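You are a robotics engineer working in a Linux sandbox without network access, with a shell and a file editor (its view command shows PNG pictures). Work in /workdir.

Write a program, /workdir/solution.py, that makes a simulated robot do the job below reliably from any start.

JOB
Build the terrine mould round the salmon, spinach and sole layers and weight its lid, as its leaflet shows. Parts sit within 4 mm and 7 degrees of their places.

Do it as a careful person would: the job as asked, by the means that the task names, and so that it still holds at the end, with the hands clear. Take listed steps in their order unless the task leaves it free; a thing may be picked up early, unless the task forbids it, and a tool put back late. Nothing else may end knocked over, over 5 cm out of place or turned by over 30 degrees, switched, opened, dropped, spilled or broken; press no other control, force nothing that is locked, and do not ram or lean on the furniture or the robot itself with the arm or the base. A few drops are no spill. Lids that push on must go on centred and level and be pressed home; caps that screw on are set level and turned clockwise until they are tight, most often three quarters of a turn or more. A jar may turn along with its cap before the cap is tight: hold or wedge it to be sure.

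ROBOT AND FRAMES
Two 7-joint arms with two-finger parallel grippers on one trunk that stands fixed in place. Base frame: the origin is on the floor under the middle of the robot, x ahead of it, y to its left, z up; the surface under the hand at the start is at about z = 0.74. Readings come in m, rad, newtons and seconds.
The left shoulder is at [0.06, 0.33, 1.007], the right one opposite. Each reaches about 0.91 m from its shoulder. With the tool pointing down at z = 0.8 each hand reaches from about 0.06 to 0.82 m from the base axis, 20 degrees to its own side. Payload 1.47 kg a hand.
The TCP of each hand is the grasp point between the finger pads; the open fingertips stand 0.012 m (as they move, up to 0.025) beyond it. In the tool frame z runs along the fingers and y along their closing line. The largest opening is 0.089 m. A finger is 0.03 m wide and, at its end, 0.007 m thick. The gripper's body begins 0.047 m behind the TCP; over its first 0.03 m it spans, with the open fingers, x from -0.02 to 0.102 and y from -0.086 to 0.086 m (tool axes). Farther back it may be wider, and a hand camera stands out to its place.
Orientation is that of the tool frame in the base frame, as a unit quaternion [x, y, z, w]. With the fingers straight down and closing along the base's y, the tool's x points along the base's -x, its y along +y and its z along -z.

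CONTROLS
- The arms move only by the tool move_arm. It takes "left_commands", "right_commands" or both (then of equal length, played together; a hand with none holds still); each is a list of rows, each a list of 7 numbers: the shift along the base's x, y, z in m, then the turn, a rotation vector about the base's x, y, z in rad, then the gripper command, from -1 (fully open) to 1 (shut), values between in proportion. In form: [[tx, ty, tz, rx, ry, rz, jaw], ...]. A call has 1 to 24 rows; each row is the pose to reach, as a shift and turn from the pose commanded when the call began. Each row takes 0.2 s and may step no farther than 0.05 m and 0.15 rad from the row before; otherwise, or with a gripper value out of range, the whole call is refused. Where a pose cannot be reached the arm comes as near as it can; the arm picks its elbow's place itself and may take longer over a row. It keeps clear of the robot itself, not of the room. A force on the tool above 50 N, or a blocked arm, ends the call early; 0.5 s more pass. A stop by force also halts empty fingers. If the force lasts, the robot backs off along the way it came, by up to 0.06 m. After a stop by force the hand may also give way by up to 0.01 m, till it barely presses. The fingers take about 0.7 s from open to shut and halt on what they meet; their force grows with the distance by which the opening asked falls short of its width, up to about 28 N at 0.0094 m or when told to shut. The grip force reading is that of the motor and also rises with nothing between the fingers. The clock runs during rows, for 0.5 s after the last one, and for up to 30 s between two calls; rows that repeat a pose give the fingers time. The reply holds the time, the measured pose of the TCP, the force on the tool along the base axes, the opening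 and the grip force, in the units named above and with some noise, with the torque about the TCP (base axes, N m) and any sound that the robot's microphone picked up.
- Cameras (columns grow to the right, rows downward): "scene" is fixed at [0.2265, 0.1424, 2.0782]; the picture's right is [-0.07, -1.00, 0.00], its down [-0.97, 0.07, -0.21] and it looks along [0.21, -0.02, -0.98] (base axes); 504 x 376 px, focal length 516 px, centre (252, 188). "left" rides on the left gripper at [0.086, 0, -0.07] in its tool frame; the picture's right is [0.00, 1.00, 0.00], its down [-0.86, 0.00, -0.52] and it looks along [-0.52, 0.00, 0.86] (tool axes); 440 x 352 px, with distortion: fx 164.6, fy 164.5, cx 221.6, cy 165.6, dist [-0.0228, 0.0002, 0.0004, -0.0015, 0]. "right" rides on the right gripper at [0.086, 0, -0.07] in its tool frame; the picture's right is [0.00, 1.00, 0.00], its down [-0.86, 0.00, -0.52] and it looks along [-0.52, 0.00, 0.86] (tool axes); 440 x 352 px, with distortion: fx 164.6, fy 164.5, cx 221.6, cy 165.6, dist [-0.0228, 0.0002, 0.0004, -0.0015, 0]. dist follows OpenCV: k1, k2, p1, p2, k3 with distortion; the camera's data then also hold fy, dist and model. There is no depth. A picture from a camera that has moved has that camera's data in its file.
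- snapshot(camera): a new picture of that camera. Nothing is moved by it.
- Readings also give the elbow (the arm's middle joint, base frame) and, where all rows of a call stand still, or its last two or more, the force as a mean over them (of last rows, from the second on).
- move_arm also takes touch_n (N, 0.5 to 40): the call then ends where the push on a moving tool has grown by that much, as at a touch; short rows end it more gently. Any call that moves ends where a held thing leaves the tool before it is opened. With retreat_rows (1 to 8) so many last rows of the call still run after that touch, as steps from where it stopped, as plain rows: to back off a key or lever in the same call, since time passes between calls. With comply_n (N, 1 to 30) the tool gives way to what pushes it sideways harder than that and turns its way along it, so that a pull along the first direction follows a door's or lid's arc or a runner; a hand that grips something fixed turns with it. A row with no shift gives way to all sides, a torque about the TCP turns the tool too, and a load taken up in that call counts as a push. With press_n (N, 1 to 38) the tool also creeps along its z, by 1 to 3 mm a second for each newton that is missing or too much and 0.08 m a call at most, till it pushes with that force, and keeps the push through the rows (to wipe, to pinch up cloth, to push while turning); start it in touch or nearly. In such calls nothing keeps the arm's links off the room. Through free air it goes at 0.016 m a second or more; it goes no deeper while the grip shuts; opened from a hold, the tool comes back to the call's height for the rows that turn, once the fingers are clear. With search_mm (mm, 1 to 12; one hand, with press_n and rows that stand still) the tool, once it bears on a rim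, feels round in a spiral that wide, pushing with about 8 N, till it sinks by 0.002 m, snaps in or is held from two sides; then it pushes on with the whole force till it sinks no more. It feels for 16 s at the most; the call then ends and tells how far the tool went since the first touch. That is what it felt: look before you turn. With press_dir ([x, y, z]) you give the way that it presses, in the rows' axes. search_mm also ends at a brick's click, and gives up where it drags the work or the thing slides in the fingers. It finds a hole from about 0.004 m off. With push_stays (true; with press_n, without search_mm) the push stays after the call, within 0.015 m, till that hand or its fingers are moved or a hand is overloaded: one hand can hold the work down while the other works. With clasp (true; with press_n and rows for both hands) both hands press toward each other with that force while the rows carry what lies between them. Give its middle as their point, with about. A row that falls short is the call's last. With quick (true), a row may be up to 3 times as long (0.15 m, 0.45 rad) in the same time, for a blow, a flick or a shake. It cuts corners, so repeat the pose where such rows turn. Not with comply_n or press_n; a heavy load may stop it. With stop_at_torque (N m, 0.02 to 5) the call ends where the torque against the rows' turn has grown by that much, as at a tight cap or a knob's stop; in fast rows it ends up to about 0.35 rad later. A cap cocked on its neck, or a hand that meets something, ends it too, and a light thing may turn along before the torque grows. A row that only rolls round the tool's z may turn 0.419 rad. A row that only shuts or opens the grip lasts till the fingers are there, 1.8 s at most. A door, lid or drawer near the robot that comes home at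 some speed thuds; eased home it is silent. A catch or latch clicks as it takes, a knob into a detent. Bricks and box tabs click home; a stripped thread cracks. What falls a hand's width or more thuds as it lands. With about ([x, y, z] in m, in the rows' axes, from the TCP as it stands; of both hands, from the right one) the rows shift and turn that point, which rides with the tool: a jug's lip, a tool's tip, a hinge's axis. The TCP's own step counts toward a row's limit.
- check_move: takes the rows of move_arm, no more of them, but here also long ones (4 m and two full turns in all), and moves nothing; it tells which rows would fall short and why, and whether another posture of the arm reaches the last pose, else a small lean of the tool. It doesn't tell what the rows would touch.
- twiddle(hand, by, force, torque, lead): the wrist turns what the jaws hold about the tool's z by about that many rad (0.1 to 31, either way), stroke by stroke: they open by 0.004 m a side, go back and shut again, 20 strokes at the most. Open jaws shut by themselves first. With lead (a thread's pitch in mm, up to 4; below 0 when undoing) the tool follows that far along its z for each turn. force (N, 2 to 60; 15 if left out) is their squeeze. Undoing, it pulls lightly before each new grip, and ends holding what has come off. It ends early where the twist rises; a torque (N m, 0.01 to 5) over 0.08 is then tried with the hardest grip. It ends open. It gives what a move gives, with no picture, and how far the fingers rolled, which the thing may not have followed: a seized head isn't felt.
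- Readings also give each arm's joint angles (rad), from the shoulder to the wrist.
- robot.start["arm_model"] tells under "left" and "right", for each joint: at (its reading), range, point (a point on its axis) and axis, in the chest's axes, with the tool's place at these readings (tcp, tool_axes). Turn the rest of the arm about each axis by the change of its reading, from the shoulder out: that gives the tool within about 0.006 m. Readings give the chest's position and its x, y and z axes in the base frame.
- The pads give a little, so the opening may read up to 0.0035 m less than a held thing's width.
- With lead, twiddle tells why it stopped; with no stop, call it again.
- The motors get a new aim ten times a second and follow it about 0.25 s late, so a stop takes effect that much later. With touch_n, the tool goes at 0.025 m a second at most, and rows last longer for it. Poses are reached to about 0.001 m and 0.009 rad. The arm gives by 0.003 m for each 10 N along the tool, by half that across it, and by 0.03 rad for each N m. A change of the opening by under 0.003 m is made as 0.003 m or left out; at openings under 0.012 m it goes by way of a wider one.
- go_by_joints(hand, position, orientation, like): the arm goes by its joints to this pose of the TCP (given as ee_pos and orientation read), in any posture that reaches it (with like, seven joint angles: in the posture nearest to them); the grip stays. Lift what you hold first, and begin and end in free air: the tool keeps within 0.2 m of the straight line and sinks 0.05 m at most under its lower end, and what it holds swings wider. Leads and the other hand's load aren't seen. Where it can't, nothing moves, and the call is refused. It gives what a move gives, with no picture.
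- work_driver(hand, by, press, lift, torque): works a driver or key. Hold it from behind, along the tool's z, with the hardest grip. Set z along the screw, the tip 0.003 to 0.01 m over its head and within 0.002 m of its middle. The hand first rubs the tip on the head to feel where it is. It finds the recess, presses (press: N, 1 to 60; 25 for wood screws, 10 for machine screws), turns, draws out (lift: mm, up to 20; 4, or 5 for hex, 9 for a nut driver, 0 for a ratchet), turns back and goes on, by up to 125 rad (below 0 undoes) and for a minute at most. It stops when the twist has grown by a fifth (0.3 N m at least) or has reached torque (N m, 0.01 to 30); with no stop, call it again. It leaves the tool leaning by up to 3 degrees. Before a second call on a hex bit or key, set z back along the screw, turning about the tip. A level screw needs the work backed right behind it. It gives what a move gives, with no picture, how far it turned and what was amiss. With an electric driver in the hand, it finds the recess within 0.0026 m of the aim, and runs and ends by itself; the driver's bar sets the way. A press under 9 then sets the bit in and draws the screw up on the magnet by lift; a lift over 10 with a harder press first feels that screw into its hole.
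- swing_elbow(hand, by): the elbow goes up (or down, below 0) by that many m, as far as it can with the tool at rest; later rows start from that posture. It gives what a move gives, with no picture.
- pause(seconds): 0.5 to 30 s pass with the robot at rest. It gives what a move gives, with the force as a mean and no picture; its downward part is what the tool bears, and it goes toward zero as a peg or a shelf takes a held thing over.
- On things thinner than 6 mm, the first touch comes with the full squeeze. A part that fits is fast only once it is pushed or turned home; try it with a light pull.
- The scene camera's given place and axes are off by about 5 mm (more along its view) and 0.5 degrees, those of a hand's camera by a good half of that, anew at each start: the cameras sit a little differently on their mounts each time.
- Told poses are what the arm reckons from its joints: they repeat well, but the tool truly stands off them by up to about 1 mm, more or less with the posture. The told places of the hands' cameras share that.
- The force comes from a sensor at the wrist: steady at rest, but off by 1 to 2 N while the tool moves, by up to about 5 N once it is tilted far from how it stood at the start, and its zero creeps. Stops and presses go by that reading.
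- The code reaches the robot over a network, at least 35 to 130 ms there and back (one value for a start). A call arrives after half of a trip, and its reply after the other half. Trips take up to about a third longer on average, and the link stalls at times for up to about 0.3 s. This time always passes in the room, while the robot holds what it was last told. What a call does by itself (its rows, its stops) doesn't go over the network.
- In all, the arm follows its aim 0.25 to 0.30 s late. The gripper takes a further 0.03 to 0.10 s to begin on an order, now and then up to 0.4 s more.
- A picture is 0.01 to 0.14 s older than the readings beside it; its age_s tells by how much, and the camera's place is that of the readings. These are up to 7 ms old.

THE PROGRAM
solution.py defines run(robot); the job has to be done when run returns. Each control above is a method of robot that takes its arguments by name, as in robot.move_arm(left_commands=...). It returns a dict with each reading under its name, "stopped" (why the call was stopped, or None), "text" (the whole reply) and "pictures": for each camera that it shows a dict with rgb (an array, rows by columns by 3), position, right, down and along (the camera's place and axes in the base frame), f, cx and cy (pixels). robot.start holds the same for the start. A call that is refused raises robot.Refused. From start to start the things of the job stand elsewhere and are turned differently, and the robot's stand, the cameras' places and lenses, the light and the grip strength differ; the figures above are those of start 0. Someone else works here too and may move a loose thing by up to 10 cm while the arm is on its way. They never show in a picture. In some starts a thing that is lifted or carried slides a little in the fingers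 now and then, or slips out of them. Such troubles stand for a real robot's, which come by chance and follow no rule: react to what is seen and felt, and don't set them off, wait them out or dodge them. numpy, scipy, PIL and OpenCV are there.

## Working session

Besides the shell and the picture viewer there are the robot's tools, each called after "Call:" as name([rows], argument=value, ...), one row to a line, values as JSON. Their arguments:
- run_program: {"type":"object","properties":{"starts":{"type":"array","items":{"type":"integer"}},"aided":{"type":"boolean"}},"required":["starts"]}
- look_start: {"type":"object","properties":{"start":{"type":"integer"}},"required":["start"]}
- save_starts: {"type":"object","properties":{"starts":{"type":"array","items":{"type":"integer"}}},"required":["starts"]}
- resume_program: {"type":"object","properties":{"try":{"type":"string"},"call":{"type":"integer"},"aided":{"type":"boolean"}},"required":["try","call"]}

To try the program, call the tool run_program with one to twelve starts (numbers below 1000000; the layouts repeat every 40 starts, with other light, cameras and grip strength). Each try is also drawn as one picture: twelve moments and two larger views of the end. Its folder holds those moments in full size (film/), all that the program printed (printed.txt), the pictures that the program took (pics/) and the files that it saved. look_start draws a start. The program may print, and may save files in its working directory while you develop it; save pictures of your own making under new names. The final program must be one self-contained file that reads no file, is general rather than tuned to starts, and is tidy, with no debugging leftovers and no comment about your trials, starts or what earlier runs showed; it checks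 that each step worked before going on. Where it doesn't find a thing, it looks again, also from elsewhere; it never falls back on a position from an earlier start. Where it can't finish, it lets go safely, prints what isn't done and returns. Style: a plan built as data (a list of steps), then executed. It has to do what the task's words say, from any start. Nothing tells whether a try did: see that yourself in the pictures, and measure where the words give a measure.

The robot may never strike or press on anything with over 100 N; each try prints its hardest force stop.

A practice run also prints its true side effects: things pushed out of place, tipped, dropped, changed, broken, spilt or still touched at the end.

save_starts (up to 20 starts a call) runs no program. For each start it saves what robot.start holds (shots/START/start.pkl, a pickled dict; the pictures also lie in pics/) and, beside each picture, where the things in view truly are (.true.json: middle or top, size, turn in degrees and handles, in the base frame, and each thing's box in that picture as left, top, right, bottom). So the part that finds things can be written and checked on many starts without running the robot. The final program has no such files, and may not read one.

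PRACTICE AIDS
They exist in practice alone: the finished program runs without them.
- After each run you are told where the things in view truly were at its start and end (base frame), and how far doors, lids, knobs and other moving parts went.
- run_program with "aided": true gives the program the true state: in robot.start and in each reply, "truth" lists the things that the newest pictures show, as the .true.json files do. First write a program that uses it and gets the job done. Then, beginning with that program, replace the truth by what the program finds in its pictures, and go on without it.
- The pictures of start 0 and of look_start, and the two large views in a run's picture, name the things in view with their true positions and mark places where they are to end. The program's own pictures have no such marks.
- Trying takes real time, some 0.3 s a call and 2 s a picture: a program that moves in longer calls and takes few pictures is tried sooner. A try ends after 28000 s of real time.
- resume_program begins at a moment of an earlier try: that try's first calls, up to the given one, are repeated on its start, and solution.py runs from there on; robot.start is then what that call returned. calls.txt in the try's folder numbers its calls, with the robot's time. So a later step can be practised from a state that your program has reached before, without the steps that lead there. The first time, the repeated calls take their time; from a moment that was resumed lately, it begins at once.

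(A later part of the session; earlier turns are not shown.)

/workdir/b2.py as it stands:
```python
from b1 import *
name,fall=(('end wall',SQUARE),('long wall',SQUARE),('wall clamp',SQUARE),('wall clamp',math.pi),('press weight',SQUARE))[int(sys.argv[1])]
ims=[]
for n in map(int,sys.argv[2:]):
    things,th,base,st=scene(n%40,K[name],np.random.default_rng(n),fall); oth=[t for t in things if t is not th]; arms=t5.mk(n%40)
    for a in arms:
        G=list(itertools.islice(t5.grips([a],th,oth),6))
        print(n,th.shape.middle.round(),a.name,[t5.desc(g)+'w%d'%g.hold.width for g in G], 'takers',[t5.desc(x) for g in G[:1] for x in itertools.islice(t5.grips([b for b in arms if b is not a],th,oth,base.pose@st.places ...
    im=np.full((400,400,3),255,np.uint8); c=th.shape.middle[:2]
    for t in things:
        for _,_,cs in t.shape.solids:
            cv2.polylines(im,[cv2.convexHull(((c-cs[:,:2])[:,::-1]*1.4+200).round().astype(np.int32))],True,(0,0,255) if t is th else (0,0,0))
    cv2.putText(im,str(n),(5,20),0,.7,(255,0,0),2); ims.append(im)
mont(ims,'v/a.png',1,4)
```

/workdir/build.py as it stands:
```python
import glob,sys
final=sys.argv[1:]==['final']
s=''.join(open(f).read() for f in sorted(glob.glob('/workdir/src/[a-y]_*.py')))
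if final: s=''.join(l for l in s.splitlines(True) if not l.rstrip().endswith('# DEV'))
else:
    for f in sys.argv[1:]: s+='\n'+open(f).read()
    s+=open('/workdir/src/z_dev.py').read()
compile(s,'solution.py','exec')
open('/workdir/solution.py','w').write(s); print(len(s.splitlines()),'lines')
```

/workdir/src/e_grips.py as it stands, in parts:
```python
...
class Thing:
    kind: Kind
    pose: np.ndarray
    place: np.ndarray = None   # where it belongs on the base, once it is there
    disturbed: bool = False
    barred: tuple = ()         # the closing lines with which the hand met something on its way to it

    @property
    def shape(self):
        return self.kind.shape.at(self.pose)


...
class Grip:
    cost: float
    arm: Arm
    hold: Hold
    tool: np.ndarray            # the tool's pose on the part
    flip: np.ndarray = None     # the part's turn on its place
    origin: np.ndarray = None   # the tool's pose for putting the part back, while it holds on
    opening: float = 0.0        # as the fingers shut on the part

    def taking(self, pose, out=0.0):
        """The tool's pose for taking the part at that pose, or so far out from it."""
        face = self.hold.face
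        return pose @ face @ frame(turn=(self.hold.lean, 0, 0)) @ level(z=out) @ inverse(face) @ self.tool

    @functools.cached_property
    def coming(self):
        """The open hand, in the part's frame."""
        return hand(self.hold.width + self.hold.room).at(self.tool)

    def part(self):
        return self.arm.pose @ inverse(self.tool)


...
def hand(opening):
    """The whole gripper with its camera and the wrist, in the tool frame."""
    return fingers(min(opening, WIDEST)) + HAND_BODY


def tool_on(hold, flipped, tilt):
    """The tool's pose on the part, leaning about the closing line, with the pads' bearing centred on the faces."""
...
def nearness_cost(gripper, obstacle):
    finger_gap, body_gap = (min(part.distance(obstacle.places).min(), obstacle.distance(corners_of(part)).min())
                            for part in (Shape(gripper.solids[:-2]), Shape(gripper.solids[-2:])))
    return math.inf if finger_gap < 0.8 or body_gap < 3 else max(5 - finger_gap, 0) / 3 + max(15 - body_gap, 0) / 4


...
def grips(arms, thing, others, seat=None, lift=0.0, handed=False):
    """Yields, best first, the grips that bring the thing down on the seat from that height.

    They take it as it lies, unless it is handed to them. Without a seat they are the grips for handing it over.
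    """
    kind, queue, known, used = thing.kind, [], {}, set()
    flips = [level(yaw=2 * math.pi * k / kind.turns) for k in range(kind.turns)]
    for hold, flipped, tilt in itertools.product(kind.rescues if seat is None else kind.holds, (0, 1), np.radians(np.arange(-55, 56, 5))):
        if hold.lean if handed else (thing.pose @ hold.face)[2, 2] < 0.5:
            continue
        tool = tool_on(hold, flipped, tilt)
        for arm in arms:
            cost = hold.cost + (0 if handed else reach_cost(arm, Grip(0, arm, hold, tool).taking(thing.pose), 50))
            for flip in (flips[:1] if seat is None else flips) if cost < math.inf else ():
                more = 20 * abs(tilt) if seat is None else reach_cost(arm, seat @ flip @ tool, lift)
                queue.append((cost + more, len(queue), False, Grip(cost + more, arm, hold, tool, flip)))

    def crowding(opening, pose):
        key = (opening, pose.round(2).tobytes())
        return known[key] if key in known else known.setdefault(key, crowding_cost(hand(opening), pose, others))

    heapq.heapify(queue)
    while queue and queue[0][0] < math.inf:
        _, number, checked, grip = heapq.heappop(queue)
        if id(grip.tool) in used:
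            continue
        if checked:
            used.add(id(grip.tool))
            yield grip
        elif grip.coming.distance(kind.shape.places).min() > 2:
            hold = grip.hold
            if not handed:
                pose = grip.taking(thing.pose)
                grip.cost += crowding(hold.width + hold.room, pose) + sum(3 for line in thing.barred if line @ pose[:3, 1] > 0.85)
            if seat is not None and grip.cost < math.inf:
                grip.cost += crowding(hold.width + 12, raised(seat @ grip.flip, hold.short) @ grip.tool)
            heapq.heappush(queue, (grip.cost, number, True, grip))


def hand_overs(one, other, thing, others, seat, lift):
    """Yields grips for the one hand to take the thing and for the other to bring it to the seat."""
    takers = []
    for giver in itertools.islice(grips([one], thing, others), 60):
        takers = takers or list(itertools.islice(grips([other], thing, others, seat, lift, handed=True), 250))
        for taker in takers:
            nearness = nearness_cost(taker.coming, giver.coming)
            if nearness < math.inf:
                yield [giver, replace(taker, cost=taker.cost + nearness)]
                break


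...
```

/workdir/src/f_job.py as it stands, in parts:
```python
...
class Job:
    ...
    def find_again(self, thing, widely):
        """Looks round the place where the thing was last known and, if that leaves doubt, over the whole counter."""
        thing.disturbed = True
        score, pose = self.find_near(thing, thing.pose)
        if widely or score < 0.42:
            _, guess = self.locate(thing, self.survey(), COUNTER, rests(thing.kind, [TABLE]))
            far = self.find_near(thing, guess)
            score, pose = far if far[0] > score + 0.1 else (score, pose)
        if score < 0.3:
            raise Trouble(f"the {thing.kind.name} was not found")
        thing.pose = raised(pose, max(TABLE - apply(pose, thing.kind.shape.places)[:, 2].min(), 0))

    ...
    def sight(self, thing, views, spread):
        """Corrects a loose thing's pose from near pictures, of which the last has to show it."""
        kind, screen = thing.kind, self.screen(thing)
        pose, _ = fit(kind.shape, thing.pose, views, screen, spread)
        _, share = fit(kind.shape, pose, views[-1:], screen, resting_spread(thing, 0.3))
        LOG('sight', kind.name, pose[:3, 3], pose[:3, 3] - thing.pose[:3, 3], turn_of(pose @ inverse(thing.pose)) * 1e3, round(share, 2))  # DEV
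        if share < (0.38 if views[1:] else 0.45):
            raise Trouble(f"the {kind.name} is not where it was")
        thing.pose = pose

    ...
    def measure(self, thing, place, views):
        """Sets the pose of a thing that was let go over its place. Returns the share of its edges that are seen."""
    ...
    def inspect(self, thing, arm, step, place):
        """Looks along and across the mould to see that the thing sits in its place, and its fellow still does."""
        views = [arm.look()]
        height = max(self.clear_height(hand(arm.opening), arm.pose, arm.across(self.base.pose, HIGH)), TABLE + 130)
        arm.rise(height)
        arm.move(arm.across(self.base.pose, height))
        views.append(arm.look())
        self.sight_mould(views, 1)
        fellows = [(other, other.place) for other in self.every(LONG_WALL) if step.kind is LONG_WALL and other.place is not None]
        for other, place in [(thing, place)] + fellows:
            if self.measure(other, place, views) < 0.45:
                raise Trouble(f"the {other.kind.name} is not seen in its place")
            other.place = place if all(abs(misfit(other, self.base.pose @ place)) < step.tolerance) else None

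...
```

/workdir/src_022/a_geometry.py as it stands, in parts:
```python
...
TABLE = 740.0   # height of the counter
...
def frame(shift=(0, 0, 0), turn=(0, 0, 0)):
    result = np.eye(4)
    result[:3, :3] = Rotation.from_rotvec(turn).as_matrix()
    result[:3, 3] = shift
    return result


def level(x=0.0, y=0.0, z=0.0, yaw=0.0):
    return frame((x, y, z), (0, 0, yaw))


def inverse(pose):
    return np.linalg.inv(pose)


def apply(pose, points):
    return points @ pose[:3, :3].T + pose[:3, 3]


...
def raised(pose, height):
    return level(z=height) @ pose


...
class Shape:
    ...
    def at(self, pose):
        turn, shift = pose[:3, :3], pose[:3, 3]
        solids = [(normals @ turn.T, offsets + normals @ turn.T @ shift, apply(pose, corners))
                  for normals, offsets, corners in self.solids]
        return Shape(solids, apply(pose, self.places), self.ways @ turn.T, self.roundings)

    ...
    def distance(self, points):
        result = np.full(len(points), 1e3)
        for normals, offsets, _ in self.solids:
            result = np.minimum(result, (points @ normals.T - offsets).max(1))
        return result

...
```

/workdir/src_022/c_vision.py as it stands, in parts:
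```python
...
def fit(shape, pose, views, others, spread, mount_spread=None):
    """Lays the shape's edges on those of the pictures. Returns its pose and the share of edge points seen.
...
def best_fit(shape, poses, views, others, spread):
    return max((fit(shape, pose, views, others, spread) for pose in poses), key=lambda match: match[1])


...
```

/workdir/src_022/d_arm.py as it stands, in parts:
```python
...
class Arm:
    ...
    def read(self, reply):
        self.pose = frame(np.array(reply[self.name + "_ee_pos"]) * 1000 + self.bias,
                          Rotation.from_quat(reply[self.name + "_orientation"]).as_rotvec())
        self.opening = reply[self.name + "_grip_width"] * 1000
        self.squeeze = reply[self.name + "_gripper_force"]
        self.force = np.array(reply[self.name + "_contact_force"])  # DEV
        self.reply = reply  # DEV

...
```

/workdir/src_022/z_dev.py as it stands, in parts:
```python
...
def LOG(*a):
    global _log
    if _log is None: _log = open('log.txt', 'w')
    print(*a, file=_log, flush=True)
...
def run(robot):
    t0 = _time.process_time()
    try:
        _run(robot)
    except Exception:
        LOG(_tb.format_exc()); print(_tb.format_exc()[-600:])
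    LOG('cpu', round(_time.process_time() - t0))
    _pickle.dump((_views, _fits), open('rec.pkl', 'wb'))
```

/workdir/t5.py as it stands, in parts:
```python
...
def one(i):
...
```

```bash
cd /workdir && cat > sub.py <<'E'
def sub(p,a,b):
    p='/workdir/src/'+p; s=open(p).read(); assert s.count(a)==1,(p,a,s.count(a)); open(p,'w').write(s.replace(a,b))
E
python3 - <<'E'
from sub import sub
sub('f_job.py',"""        pose, _ = fit(kind.shape, thing.pose, views, screen, spread)
        _, share""","""        pose, share = fit(kind.shape, thing.pose, views, screen, spread)
        if not views[1:]:   # the sides of a long thing match even where its ends do not
            along = best_fit(kind.shape, [thing.pose @ level(shift) for shift in (-22, -11, 11, 22)], views, screen, spread)
            pose = along[0] if along[1] > max(share + 0.15, 0.85) else pose
        _, share""")
sub('f_job.py',"if share < (0.38 if views[1:] else 0.45):","if share < thing.evidence - (0.07 if views[1:] else 0):")
sub('f_job.py',"if self.measure(other, place, views) < 0.45:","if self.measure(other, place, views) < other.evidence:")
sub('f_job.py',"""        thing.pose = raised(pose, max(TABLE""","""        thing.evidence = 0.33 if np.linalg.norm((pose - thing.pose)[:3, 3]) < 4 else 0.45
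        thing.pose = raised(pose, max(TABLE""")
sub('e_grips.py',"""    barred: tuple""","""    evidence: float = 0.45     # the share of its edges that a picture has to show; less once a doubt proved idle
    barred: tuple""")
E
python3 build.py; python3 lg.py 023_start66 'CHOOSE|INSPECT' | cut -c1-120 | head -24; python3 lg.py 023_start122 'CHOOSE|INSPECT|entry|seat|load|slip' 'CHOOSE end' 34| cut -c1-120
```

```text
1300 lines
CHOOSE salmon layer [670.8 -208.8 744.8] [0 0 18] right cost 1.0 tilt -10 depth 14.5 lean 0.0 at [0 0 17]
INSPECT salmon layer 0.74 [-0.3 0 0.1 3.8] -1.0 1.09/0.90
CHOOSE spinach layer [748.8 -195 744.3] [0 0 35] right cost 5.2 tilt -10 depth 14.5 lean 0.0 at [0 0 17]
INSPECT spinach layer 0.65 [-1.3 -0.3 0.1 2.8] 0.0 1.12/1.08
CHOOSE sole layer [594.5 -223.1 744.6] [0 0 52] right cost 1.0 tilt 10 depth 14.5 lean 0.0 at [0 0 17]
INSPECT sole layer 0.69 [0.7 -1.5 -0.5 9.3] 0.0 0.97/0.62
CHOOSE sole layer [686.4 31.6 791.3] [0 0 52] left cost 0.2 tilt -5 depth 14.5 lean 0.0 at [0 0 17]
INSPECT sole layer 0.56 [0.8 0.4 -0.3 7.7] 0.0 1.26/0.65
CHOOSE long wall [655.4 250.5 748] [0 29.1 8] left cost 1.0 tilt 0 depth 17 lean 0.0 at [0 0 74]
INSPECT long wall 0.75 [0.7 -0.4 0.4 9.4] top -0.8 0.0 1.33/0.78
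CHOOSE long wall [703.4 250.3 748] [0 -29.1 8] left cost 2.7 tilt 20 depth 17 lean 0.0 at [0 0 74]
INSPECT long wall 0.76 [-0.3 0.3 0.1 4] top 0.6 -1.0 1.29/0.73
INSPECT long wall 0.69 [0.8 0.2 0.1 8.3] top -0.2 -1.0 1.27/0.80
CHOOSE end wall [607.2 205.7 748.3] [74.5 0 8] left cost 1.0 tilt 0 depth 23 lean 0.0 at [0 0 74]
INSPECT end wall 0.94 [-0.4 -0.8 0.1 5.8] -2.0 1.22/0.69
CHOOSE end wall [607.6 295.7 747.8] [-74.5 0 8] left cost 2.1 tilt 15 depth 23 lean 0.0 at [0 0 74]
INSPECT end wall 0.95 [0.4 -1.1 0.3 0.3] 0.0 1.05/0.86
CHOOSE clamp [484.9 126.4 740.3] [-74.5 0 60] right cost 0.2 tilt 0 depth 21 lean 0 at [0 0 34]
INSPECT clamp 0.76 [0.9 -1 2.4 9.7] -1.0 1.24/0.46
CHOOSE clamp [684.1 -43.2 801.4] [-74.5 0 60] right cost 0.2 tilt 0 depth 21 lean 0 at [0 0 34]
INSPECT clamp 0.92 [0.1 0.3 0.1 5.2] 0.0 1.23/0.75
CHOOSE clamp [533 404.5 740.6] [74.5 0 60] left cost 1.2 tilt -5 depth 21 lean 0 at [0 0 34]
INSPECT clamp 0.72 [-0.5 0 1.3 2.4] -1.0 1.24/0.66
CHOOSE lid [551.2 -5.7 740.3] [0 0 69] right cost 0.6 tilt 10 depth 24 lean 0.0 at [0 0 38]
CHOOSE end wall [580.4 177.8 748.2] [-74.5 0 8] left cost 1.3 tilt 5 depth 23 lean 0.0 at [0 0 74]
slip [-0.8 0.1 -0.1] [1.6 4.6 -2.6] w 4.0/25.5
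load end wall -0.5 0.47/0.15
load end wall -0.5 0.45/0.11
entry 74 (0, 0) None height 70.6
seat False height 12.4
INSPECT end wall 0.95 [-0.3 -0.2 -0.8 3.5] 0.0 0.88/0.74
CHOOSE end wall [551.2 92.7 748.4] [74.5 0 8] right cost 8.8 tilt 15 depth 15 lean 0.0 at [0 0 74]
slip [-0.8 -0.1 -0.6] [2.5 -3.7 -0.9] w 52.5/28.0
load end wall 0.0 0.60/0.23
load end wall 0.0 0.53/0.34
entry 74 (0, 0) None height 70.3
seat False height 16.0
INSPECT end wall 0.9 [-0 0.1 0.2 3.3] 0.0 1.41/0.76
CHOOSE clamp [800.4 160.6 739.9] [-74.5 0 60] left cost 3.8 tilt -25 depth 21 lean 0 at [0 0 34]
slip [0.1 -0.2 0.1] [1.4 1.4 3.4] w 12.5/27.8
load clamp -0.5 0.51/0.27
load clamp -0.5 0.40/0.19
entry 22 (0, 0) None height 18.6
seat True height 1.1
INSPECT clamp 0.86 [-0.5 -0.2 -0 2.8] -2.0 1.09/0.51
CHOOSE clamp [496.5 71.5 744.9] [74.5 0 60] right cost 8.1 tilt 15 depth 18 lean 0.0 at [0 0 34]
slip [-0.3 0.1 0.3] [0.1 -1.9 -2.9] w 78.4/28.1
load clamp 0.0 0.65/0.28
load clamp 0.0 0.64/0.33
entry 22 (0, 0) None height 19.3
seat True height 0.2
INSPECT clamp 0.84 [0.3 -1 1.1 6.6] -1.0 1.42/0.51
CHOOSE lid [513 -123.7 740.4] [0 0 69] right cost 1.1 tilt 15 depth 24 lean 0.0 at [0 0 38]
slip [0.6 -0.4 -0] [1.4 1.1 -0.4] w 8.0/28.3
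load lid 0.0 0.71/0.28
load lid 0.0 0.78/0.28
entry 25 (0, 0) False height 19.2
load lid 0.0 0.79/0.32
```

Call:
run_program(starts=[80,81,83,86,87,89,90,91,95,97])

```text
start 80: the simulator could not run this start; take another

start 81: the simulator could not run this start; take another

start 83: the program ran to its end; ended at 816 s after 436 calls; force stops 0; side effects: none; picture: runs/024_start83/film.png
truly, at the start (base frame, m): mould base middle [0.538, 0.089, 0.749], turned -90.0 degrees; long wall middle [0.52, 0.315, 0.785], turned -90.0 degrees; end wall middle [0.472, 0.36, 0.785], turned -90.0 degrees; wall clamp middle [0.737, 0.328, 0.757], turned 13.0 degrees; long wall middle [0.568, 0.315, 0.785], turned -90.0 degrees; end wall middle [0.472, 0.27, 0.785], turned -90.0 degrees; wall clamp middle [0.469, 0.452, 0.757], turned -132.0 degrees; salmon layer middle [0.481, -0.156, 0.752], turned -94.0 degrees; spinach layer middle [0.559, -0.16, 0.752], turned -94.0 degrees; sole layer middle [0.403, -0.151, 0.752], turned -94.0 degrees; press lid middle [0.397, 0.14, 0.759], turned -25.0 degrees; press weight middle [0.65, 0.004, 0.755], turned 4.0 degrees; press weight middle [0.676, -0.105, 0.755], turned 41.0 degrees; fillet tray middle [0.481, -0.156, 0.744], turned -94.0 degrees; draining rack middle [0.496, 0.315, 0.75], turned -90.0 degrees; wire rack middle [0.406, 0.59, 0.755], turned -90.0 degrees
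truly, at the end (base frame, m): mould base middle [0.538, 0.089, 0.749], turned -90.0 degrees; long wall middle [0.509, 0.089, 0.785], turned 90.0 degrees; end wall middle [0.538, 0.015, 0.785], turned -180.0 degrees; wall clamp middle [0.537, 0.163, 0.817], turned 91.0 degrees; long wall middle [0.567, 0.089, 0.785], turned -89.0 degrees; end wall middle [0.537, 0.164, 0.785], turned -179.0 degrees; wall clamp middle [0.539, 0.015, 0.817], turned -90.0 degrees; press lid middle [0.538, 0.088, 0.827], turned -89.0 degrees; press weight middle [0.538, 0.126, 0.833], turned -77.0 degrees; press weight middle [0.539, 0.051, 0.833], turned -42.0 degrees; wire rack middle [0.406, 0.59, 0.755], turned -90.0 degrees; draining rack middle [0.496, 0.315, 0.75], turned -90.0 degrees; drip plate middle [0.566, 0.595, 0.757], turned -90.0 degrees; press ram middle [0.561, -0.628, 0.789], turned -90.0 degrees; spirit burner middle [0.456, 0.737, 0.758], turned -90.0 degrees; strainer basket middle [0.681, -0.584, 0.781], turned -90.0 degrees
The mould is built.

start 86: the program ran to its end; ended at 729 s after 404 calls; force stops 0; side effects: none; picture: runs/024_start86/film.png
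truly, at the start (base frame, m): mould base middle [0.577, -0.014, 0.749], turned -91.0 degrees; long wall middle [0.52, 0.215, 0.785], turned -90.0 degrees; end wall middle [0.472, 0.26, 0.785], turned -90.0 degrees; wall clamp middle [0.343, 0.205, 0.757], turned -140.0 degrees; long wall middle [0.568, 0.215, 0.785], turned -90.0 degrees; end wall middle [0.472, 0.17, 0.785], turned -90.0 degrees; wall clamp middle [0.423, 0.059, 0.757], turned -126.0 degrees; salmon layer middle [0.497, -0.273, 0.752], turned -87.0 degrees; spinach layer middle [0.575, -0.268, 0.752], turned -87.0 degrees; sole layer middle [0.419, -0.277, 0.752], turned -87.0 degrees; press lid middle [0.43, -0.083, 0.759], turned -10.0 degrees; press weight middle [0.667, 0.242, 0.755], turned -98.0 degrees; press weight middle [0.669, -0.246, 0.755], turned -16.0 degrees; draining rack middle [0.496, 0.215, 0.75], turned -90.0 degrees; fillet tray middle [0.497, -0.273, 0.744], turned -87.0 degrees
truly, at the end (base frame, m): mould base middle [0.576, -0.014, 0.749], turned -91.0 degrees; long wall middle [0.547, -0.013, 0.785], turned 89.0 degrees; end wall middle [0.576, -0.089, 0.785], turned 179.0 degrees; wall clamp middle [0.578, 0.06, 0.817], turned -91.0 degrees; long wall middle [0.605, -0.015, 0.785], turned 89.0 degrees; end wall middle [0.579, 0.06, 0.785], turned -1.0 degrees; wall clamp middle [0.575, -0.088, 0.817], turned -92.0 degrees; press lid middle [0.577, -0.014, 0.827], turned -92.0 degrees; press weight middle [0.578, 0.024, 0.833], turned -24.0 degrees; press weight middle [0.576, -0.051, 0.833], turned 103.0 degrees; wire rack middle [0.406, 0.49, 0.755], turned -90.0 degrees; drip plate middle [0.566, 0.495, 0.757], turned -90.0 degrees; fillet tray middle [0.497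, -0.273, 0.744], turned -87.0 degrees; draining rack middle [0.496, 0.215, 0.75], turned -90.0 degrees; press ram middle [0.561, -0.728, 0.789], turned -90.0 degrees
The mould is built.

start 87: the program ran to its end; ended at 789 s after 399 calls; force stops 0; side effects: none; picture: runs/024_start87/film.png
truly, at the start (base frame, m): mould base middle [0.641, -0.118, 0.749], turned -102.0 degrees; long wall middle [0.62, 0.115, 0.785], turned -90.0 degrees; end wall middle [0.572, 0.16, 0.785], turned -90.0 degrees; wall clamp middle [0.453, 0.219, 0.757], turned -53.0 degrees; long wall middle [0.668, 0.115, 0.785], turned -90.0 degrees; end wall middle [0.572, 0.07, 0.785], turned -90.0 degrees; wall clamp middle [0.465, 0.002, 0.757], turned -173.0 degrees; salmon layer middle [0.599, -0.36, 0.752], turned -90.0 degrees; spinach layer middle [0.677, -0.359, 0.752], turned -90.0 degrees; sole layer middle [0.521, -0.36, 0.752], turned -90.0 degrees; press lid middle [0.481, -0.148, 0.759], turned -179.0 degrees; press weight middle [0.76, -0.174, 0.755], turned -2.0 degrees; press weight middle [0.777, -0.073, 0.755], turned -160.0 degrees; fillet tray middle [0.599, -0.36, 0.744], turned -90.0 degrees; draining rack middle [0.596, 0.115, 0.75], turned -90.0 degrees; wire rack middle [0.506, 0.39, 0.755], turned -90.0 degrees
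truly, at the end (base frame, m): mould base middle [0.641, -0.118, 0.749], turned -102.0 degrees; long wall middle [0.67, -0.124, 0.785], turned -102.0 degrees; end wall middle [0.657, -0.045, 0.785], turned 168.0 degrees; wall clamp middle [0.656, -0.045, 0.817], turned 78.0 degrees; long wall middle [0.613, -0.112, 0.785], turned 78.0 degrees; end wall middle [0.626, -0.191, 0.785], turned 168.0 degrees; wall clamp middle [0.627, -0.191, 0.817], turned -101.0 degrees; sole layer middle [0.641, -0.119, 0.8], turned -100.0 degrees; press lid middle [0.641, -0.118, 0.827], turned -102.0 degrees; press weight middle [0.649, -0.081, 0.833], turned 83.0 degrees; press weight middle [0.634, -0.155, 0.833], turned -51.0 degrees; wood chip cup middle [0.474, 0.537, 0.75], turned -90.0 degrees; wire rack middle [0.506, 0.39, 0.755], turned -90.0 degrees; spirit burner middle [0.556, 0.537, 0.758], turned -90.0 degrees; fillet tray middle [0.599, -0.36, 0.744], turned -90.0 degrees; drip plate middle [0.666, 0.395, 0.757], turned -90.0 degrees
The mould is built.

start 89: the program ran to its end; ended at 849 s after 427 calls; force stops 0; side effects: none; picture: runs/024_start89/film.png
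truly, at the start (base frame, m): mould base middle [0.586, 0.025, 0.749], turned -90.0 degrees; long wall middle [0.541, 0.297, 0.785], turned -82.0 degrees; end wall middle [0.488, 0.335, 0.785], turned -82.0 degrees; wall clamp middle [0.711, 0.149, 0.757], turned 38.0 degrees; long wall middle [0.589, 0.303, 0.785], turned -82.0 degrees; end wall middle [0.5, 0.245, 0.785], turned -82.0 degrees; wall clamp middle [0.426, 0.12, 0.757], turned -148.0 degrees; salmon layer middle [0.545, -0.194, 0.752], turned -92.0 degrees; spinach layer middle [0.623, -0.196, 0.752], turned -92.0 degrees; sole layer middle [0.467, -0.192, 0.752], turned -92.0 degrees; press lid middle [0.445, -0.009, 0.759], turned 36.0 degrees; press weight middle [0.706, 0.055, 0.755], turned 165.0 degrees; press weight middle [0.759, -0.214, 0.755], turned -99.0 degrees; fillet tray middle [0.545, -0.194, 0.744], turned -92.0 degrees; draining rack middle [0.518, 0.293, 0.75], turned -82.0 degrees; wire rack middle [0.456, 0.54, 0.755], turned -90.0 degrees
truly, at the end (base frame, m): mould base middle [0.586, 0.025, 0.749], turned -90.0 degrees; long wall middle [0.557, 0.025, 0.785], turned 90.0 degrees; end wall middle [0.586, -0.049, 0.785], turned -180.0 degrees; wall clamp middle [0.586, 0.099, 0.817], turned 90.0 degrees; long wall middle [0.615, 0.025, 0.785], turned -90.0 degrees; end wall middle [0.586, 0.1, 0.785], turned 180.0 degrees; wall clamp middle [0.586, -0.05, 0.817], turned -90.0 degrees; press lid middle [0.587, 0.024, 0.827], turned 90.0 degrees; press weight middle [0.587, -0.013, 0.833], turned -105.0 degrees; press weight middle [0.587, 0.061, 0.833], turned 18.0 degrees; wire rack middle [0.456, 0.54, 0.755], turned -90.0 degrees; draining rack middle [0.518, 0.293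, 0.75], turned -82.0 degrees; drip plate middle [0.616, 0.545, 0.757], turned -90.0 degrees; press ram middle [0.611, -0.678, 0.789], turned -90.0 degrees; fillet tray middle [0.545, -0.194, 0.744], turned -92.0 degrees
Once more: the weight is not where it was
The mould is built.

start 90: the simulator could not run this start; take another

start 91: the simulator could not run this start; take another

start 95: the program ran to its end; ended at 828 s after 420 calls; force stops 0; side effects: none; picture: runs/024_start95/film.png
truly, at the start (base frame, m): mould base middle [0.619, -0.017, 0.749], turned -116.0 degrees; long wall middle [0.62, 0.215, 0.785], turned -90.0 degrees; end wall middle [0.572, 0.26, 0.785], turned -90.0 degrees; wall clamp middle [0.464, 0.32, 0.757], turned 130.0 degrees; long wall middle [0.668, 0.215, 0.785], turned -90.0 degrees; end wall middle [0.572, 0.17, 0.785], turned -90.0 degrees; wall clamp middle [0.742, 0.194, 0.757], turned -118.0 degrees; salmon layer middle [0.616, -0.267, 0.752], turned -94.0 degrees; spinach layer middle [0.694, -0.273, 0.752], turned -94.0 degrees; sole layer middle [0.539, -0.262, 0.752], turned -94.0 degrees; press lid middle [0.471, -0.018, 0.759], turned -93.0 degrees; press weight middle [0.762, 0.053, 0.755], turned -64.0 degrees; press weight middle [0.755, 0.283, 0.755], turned -152.0 degrees; draining rack middle [0.596, 0.215, 0.75], turned -90.0 degrees; wire rack middle [0.506, 0.49, 0.755], turned -90.0 degrees; fillet tray middle [0.616, -0.267, 0.744], turned -94.0 degrees
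truly, at the end (base frame, m): mould base middle [0.619, -0.017, 0.749], turned -116.0 degrees; long wall middle [0.593, -0.004, 0.785], turned 64.0 degrees; end wall middle [0.586, -0.084, 0.785], turned 154.0 degrees; wall clamp middle [0.585, -0.084, 0.817], turned -116.0 degrees; long wall middle [0.645, -0.03, 0.785], turned 64.0 degrees; end wall middle [0.653, 0.049, 0.785], turned 154.0 degrees; wall clamp middle [0.653, 0.049, 0.817], turned -116.0 degrees; press lid middle [0.62, -0.017, 0.827], turned 63.0 degrees; press weight middle [0.603, -0.05, 0.833], turned -15.0 degrees; press weight middle [0.637, 0.017, 0.833], turned 54.0 degrees; wire rack middle [0.506, 0.49, 0.755], turned -90.0 degrees; wood chip cup middle [0.474, 0.637, 0.75], turned -90.0 degrees; spirit burner middle [0.556, 0.637, 0.758], turned -90.0 degrees; drip plate middle [0.666, 0.495, 0.757], turned -90.0 degrees; fillet tray middle [0.616, -0.267, 0.744], turned -94.0 degrees; draining rack middle [0.596, 0.215, 0.75], turned -90.0 degrees
Once more: the weight is not where it was
The mould is built.

start 97: the program ran to its end; ended at 788 s after 423 calls; force stops 0; side effects: none; picture: runs/024_start97/film.png
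truly, at the start (base frame, m): mould base middle [0.569, 0.024, 0.749], turned -92.0 degrees; long wall middle [0.52, 0.265, 0.785], turned -90.0 degrees; end wall middle [0.472, 0.31, 0.785], turned -90.0 degrees; wall clamp middle [0.344, 0.376, 0.757], turned 81.0 degrees; long wall middle [0.568, 0.265, 0.785], turned -90.0 degrees; end wall middle [0.472, 0.22, 0.785], turned -90.0 degrees; wall clamp middle [0.691, 0.318, 0.757], turned -131.0 degrees; salmon layer middle [0.46, -0.211, 0.752], turned -99.0 degrees; spinach layer middle [0.537, -0.223, 0.752], turned -99.0 degrees; sole layer middle [0.383, -0.198, 0.752], turned -99.0 degrees; press lid middle [0.41, -0.006, 0.759], turned 48.0 degrees; press weight middle [0.672, -0.037, 0.755], turned 130.0 degrees; press weight middle [0.67, 0.22, 0.755], turned -107.0 degrees; draining rack middle [0.496, 0.265, 0.75], turned -90.0 degrees; fillet tray middle [0.46, -0.211, 0.744], turned -99.0 degrees; wire rack middle [0.406, 0.54, 0.755], turned -90.0 degrees
truly, at the end (base frame, m): mould base middle [0.569, 0.024, 0.749], turned -92.0 degrees; long wall middle [0.54, 0.025, 0.785], turned 88.0 degrees; end wall middle [0.566, -0.05, 0.785], turned 178.0 degrees; wall clamp middle [0.565, -0.051, 0.817], turned 88.0 degrees; long wall middle [0.598, 0.023, 0.785], turned -92.0 degrees; end wall middle [0.571, 0.098, 0.785], turned 178.0 degrees; wall clamp middle [0.571, 0.098, 0.817], turned 88.0 degrees; press lid middle [0.569, 0.025, 0.827], turned 88.0 degrees; press weight middle [0.567, -0.013, 0.833], turned 45.0 degrees; press weight middle [0.571, 0.062, 0.833], turned -160.0 degrees; wire rack middle [0.406, 0.54, 0.755], turned -90.0 degrees; drip plate middle [0.566, 0.545, 0.757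], turned -90.0 degrees; spirit burner middle [0.456, 0.687, 0.758], turned -90.0 degrees; draining rack middle [0.496, 0.265, 0.75], turned -90.0 degrees; fillet tray middle [0.46, -0.211, 0.744], turned -99.0 degrees; press ram middle [0.561, -0.678, 0.789], turned -90.0 degrees
Once more: the weight is not where it was
The mould is built.
```

```bash
cd /workdir; ls -la runs/024_start8[01] runs/024_start9[01] 2>&1 | head -40; grep -H '^cpu' runs/02[234]_*/log.txt | sed 's/runs.//;s/.log.txt//' | tr '\n' ' '; free -m; df -h /workdir /tmp; du -sh runs; nproc; cat /sys/fs/cgroup/memory.events /sys/fs/cgroup/memory.peak /sys/fs/cgroup/memory.max 2>/dev/null; ps aux --sort=-rss | head -5
```

```text
runs/024_start80:
total 152
drwxr-xr-x   4 agent agent  4096 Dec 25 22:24 .
drwxr-xr-x 120 agent agent  4096 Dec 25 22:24 ..
drwxr-xr-x   2 agent agent 20480 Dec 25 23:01 .link
-rw-r--r--   1 agent agent 44412 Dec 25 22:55 log.txt
drwxr-xr-x   2 agent agent 12288 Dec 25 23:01 pics
-rw-r--r--   1 agent agent     0 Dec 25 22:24 printed.txt
-rw-r--r--   1 agent agent 68246 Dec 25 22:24 solution.py

runs/024_start81:
total 156
drwxr-xr-x   4 agent agent  4096 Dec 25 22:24 .
drwxr-xr-x 120 agent agent  4096 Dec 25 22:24 ..
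drwxr-xr-x   2 agent agent 20480 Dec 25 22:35 .link
-rw-r--r--   1 agent agent 48844 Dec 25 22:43 log.txt
drwxr-xr-x   2 agent agent 12288 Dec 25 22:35 pics
-rw-r--r--   1 agent agent     0 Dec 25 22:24 printed.txt
-rw-r--r--   1 agent agent 68246 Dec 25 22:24 solution.py

runs/024_start90:
total 164
drwxr-xr-x   4 agent agent  4096 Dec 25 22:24 .
drwxr-xr-x 120 agent agent  4096 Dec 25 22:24 ..
drwxr-xr-x   2 agent agent 20480 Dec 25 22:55 .link
-rw-r--r--   1 agent agent 47127 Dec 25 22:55 log.txt
drwxr-xr-x   2 agent agent 12288 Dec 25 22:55 pics
-rw-r--r--   1 agent agent   140 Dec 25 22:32 printed.txt
-rw-r--r--   1 agent agent 68246 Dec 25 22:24 solution.py

runs/024_start91:
total 168
drwxr-xr-x   4 agent agent  4096 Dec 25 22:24 .
drwxr-xr-x 120 agent agent  4096 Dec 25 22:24 ..
drwxr-xr-x   2 agent agent 20480 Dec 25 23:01 .link
-rw-r--r--   1 agent agent 49291 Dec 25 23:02 log.txt
drwxr-xr-x   2 agent agent 12288 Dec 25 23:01 pics
-rw-r--r--   1 agent agent    39 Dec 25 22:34 printed.txt
-rw-r--r--   1 agent agent 68246 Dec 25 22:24 solution.py
022_start42:cpu 95 022_start45:cpu 126 022_start52:cpu 125 022_start58:cpu 122 022_start60:cpu 113 022_start61:cpu 110 022_start68:cpu 111 022_start69:cpu 124 022_start73:cpu 112 022_start76:cpu 140 022_start78:cpu 194 022_start79:cpu 120 023_start101:cpu 192 023_start118:cpu 106 023_start122:cpu 103 023_start44:cpu 102 023_start48:cpu 104 023_start53:cpu 121 023_start54:cpu 129 023_start56:cpu 105 023_start62:cpu 124 023_start66:cpu 106 023_start70:cpu 121 023_start82:cpu 301 024_start83:cpu 338 024_start86:cpu 212 024_start87:cpu 212 024_start89:cpu 342 024_start95:cpu 327 024_start97:cpu 431                total        used        free      shared  buff/cache   available
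Mem:            3984         373        3306          13         542        3610
Swap:              0           0           0
Filesystem      Size  Used Avail Use% Mounted on
/dev/vda        252G  9.9G   72G  13% /
/dev/vda        252G  9.9G   72G  13% /
8.2G	runs
2
USER       PID %CPU %MEM    VSZ   RSS TTY      STAT START   TIME COMMAND
root         1  0.5  0.3  66124 13960 ?        S<Ll 15:01   2:50 /process_api --firecracker-init --addr 0.0.0.0:2024 --max-ws-buffer-size 32768 --block-local-connections --log-vsock-port 5002 --control-vsock-port 5001 --listen-vsock-port 2024 --tcp-readiness-only --auth-required
agent    23588  0.0  0.1   7112  4232 ?        R    23:10   0:00 ps aux --sort=-rss
agent    23589  0.0  0.0   7696  3272 ?        S    23:10   0:00 head -5
```

```bash
cd /workdir && cat > m1.py <<'E'
import resource,sys,time
from t5 import *
rss=lambda: resource.getrusage(resource.RUSAGE_SELF).ru_maxrss//1024
print('imports',rss())
for i in map(int,sys.argv[1:]): print(one(i),'rss',rss())
E
OMP_NUM_THREADS=1 python3 m1.py 0 17; python3 - <<'E'
from sub import sub
sub('e_grips.py',"""    @functools.cached_property
    def coming(self):
        \"\"\"The open hand, in the part's frame.\"\"\"
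        return hand(self.hold.width + self.hold.room).at(self.tool)
""","""    def coming(self):
        \"\"\"The open hand, in the part's frame.\"\"\"
        return hand(self.hold.width + self.hold.room).at(self.tool)
""")
sub('e_grips.py',"""        tool = tool_on(hold, flipped, tilt)
        for arm in arms:
""","""        tool = tool_on(hold, flipped, tilt)
        if hand(hold.width + hold.room).distance(apply(inverse(tool), kind.shape.places)).min() < 2:
            continue
        for arm in arms:
""")
sub('e_grips.py',"""        elif grip.coming.distance(kind.shape.places).min() > 2:
""","""        else:
""")
sub('e_grips.py',"""        takers = takers or list(itertools.islice(grips([other], thing, others, seat, lift, handed=True), 250))
        for taker in takers:
            nearness = nearness_cost(taker.coming, giver.coming)
""","""        takers = takers or list(itertools.islice(grips([other], thing, others, seat, lift, handed=True), 250))
        giving = giver.coming()
        for taker in takers:
            nearness = nearness_cost(taker.coming(), giving)
""")
sub('z_dev.py',"LOG('cpu', round(_time.process_time() - t0))","import resource; LOG('cpu', round(_time.process_time() - t0), 'rss', resource.getrusage(0).ru_maxrss // 1024)")
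E
grep -n coming src/*.py b1.py b2.py; OMP_NUM_THREADS=1 python3 m1.py 0 17 30; OMP_NUM_THREADS=1 python3 -m cProfile -s cumtime m1.py 17 | head -40 | cut -c1-130
```

```text
imports 81
 0 l0 |r-5 |l0 |l0 l0 |l0 l0 |l0 l15 |l0 |l5 l15 | 33 rss 513
17 l0 |r-5 |l0 |l0 l0 |l0 l0 |l0 l-5 |r0 |l5(6) l-5 | 33 rss 968
src/e_grips.py:36:    def coming(self):
src/e_grips.py:133:        giving = giver.coming()
src/e_grips.py:135:            nearness = nearness_cost(taker.coming(), giving)
src/e_grips.py:155:    """The part's pose in the air, with each hand coming from its own side and from above."""
imports 81
 0 l0 |r-5 |l0 |l0 l0 |l0 l0 |l0 l15 |l0 |l5 l15 | 32 rss 146
17 l0 |r-5 |l0 |l0 l0 |l0 l0 |l0 l-5 |r0 |l5(6) l-5 | 33 rss 146
30 r0 |r0 |r0 |l-15 l0 |l-15 l0 |l10E>r0 l25 |r0 |r10(5) r0 | 30 rss 151
imports 84
17 l0 |r-5 |l0 |l0 l0 |l0 l0 |l0 l-5 |r0 |l5(6) l-5 | 34 rss 92
         8354992 function calls (8340250 primitive calls) in 34.461 seconds

   Ordered by: cumulative time

   ncalls  tottime  percall  cumtime  percall filename:lineno(function)
    392/1    0.006    0.000   34.499   34.499 {built-in method builtins.exec}
        1    0.000    0.000   34.499   34.499 m1.py:1(<module>)
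        1    0.001    0.001   33.943   33.943 t5.py:18(one)
       20    0.027    0.001   33.937    1.697 e_grips.py:141(choose_grips)
       40    0.541    0.014   33.910    0.848 e_grips.py:87(grips)
    21993    0.180    0.000   19.051    0.001 e_grips.py:106(crowding)
     2135    0.496    0.000   18.731    0.009 e_grips.py:76(crowding_cost)
    16878    4.517    0.000   14.709    0.001 a_geometry.py:93(distance)
     2115    0.044    0.000   12.197    0.006 e_grips.py:70(nearness_cost)
     6345    0.036    0.000   12.150    0.002 e_grips.py:71(<genexpr>)
   486030   10.158    0.000   10.158    0.000 {method 'reduce' of 'numpy.ufunc' objects}
   305973    0.172    0.000   10.086    0.000 {method 'max' of 'numpy.ndarray' objects}
   305973    0.106    0.000    9.914    0.000 _methods.py:41(_amax)
    72016    0.239    0.000    5.010    0.000 e_grips.py:59(reach_cost)
    29105    2.810    0.000    3.758    0.000 a_geometry.py:83(at)
     8418    0.668    0.000    3.666    0.000 e_grips.py:50(tool_on)
   144032    0.856    0.000    3.249    0.000 d_arm.py:40(slack)
    26948    0.027    0.000    3.120    0.000 e_grips.py:16(shape)
   168928    1.738    0.000    2.310    0.000 a_geometry.py:22(frame)
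    32998    0.319    0.000    2.116    0.000 e_grips.py:31(taking)
    10040    2.007    0.000    2.007    0.000 {built-in method numpy.array}
18777/18757    0.056    0.000    1.886    0.000 {built-in method builtins.sum}
     2119    0.007    0.000    1.876    0.001 a_geometry.py:150(union)
    27043    1.790    0.000    1.822    0.000 a_geometry.py:79(__add__)
   318889    1.028    0.000    1.800    0.000 _linalg.py:2623(norm)
   127465    0.072    0.000    1.669    0.000 a_geometry.py:29(level)
   144119    0.407    0.000    1.334    0.000 a_geometry.py:62(unit)
       56    0.004    0.000    1.296    0.023 __init__.py:1(<module>)
   166617    1.208    0.000    1.208    0.000 a_geometry.py:37(apply)
    77383    0.158    0.000    1.195    0.000 a_geometry.py:49(raised)
    41428    0.065    0.000    1.044    0.000 a_geometry.py:33(inverse)
    41428    0.472    0.000    0.973    0.000 _linalg.py:557(inv)
   168928    0.416    0.000    0.572    0.000 _twodim_base_impl.py:176(eye)
```

```bash
cd /workdir && python3 build.py && wc -l solution.py && ls runs | tail -30 && free -m
```

```text
1302 lines
1302 solution.py
022_start60
022_start61
022_start68
022_start69
022_start73
022_start76
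022_start78
022_start79
023_start101
023_start118
023_start122
023_start44
023_start48
023_start53
023_start54
023_start56
023_start62
023_start66
023_start70
023_start82
024_start80
024_start81
024_start83
024_start86
024_start87
024_start89
024_start90
024_start91
024_start95
024_start97
               total        used        free      shared  buff/cache   available
Mem:            3984         378        3298          13         547        3606
Swap:              0           0           0
```

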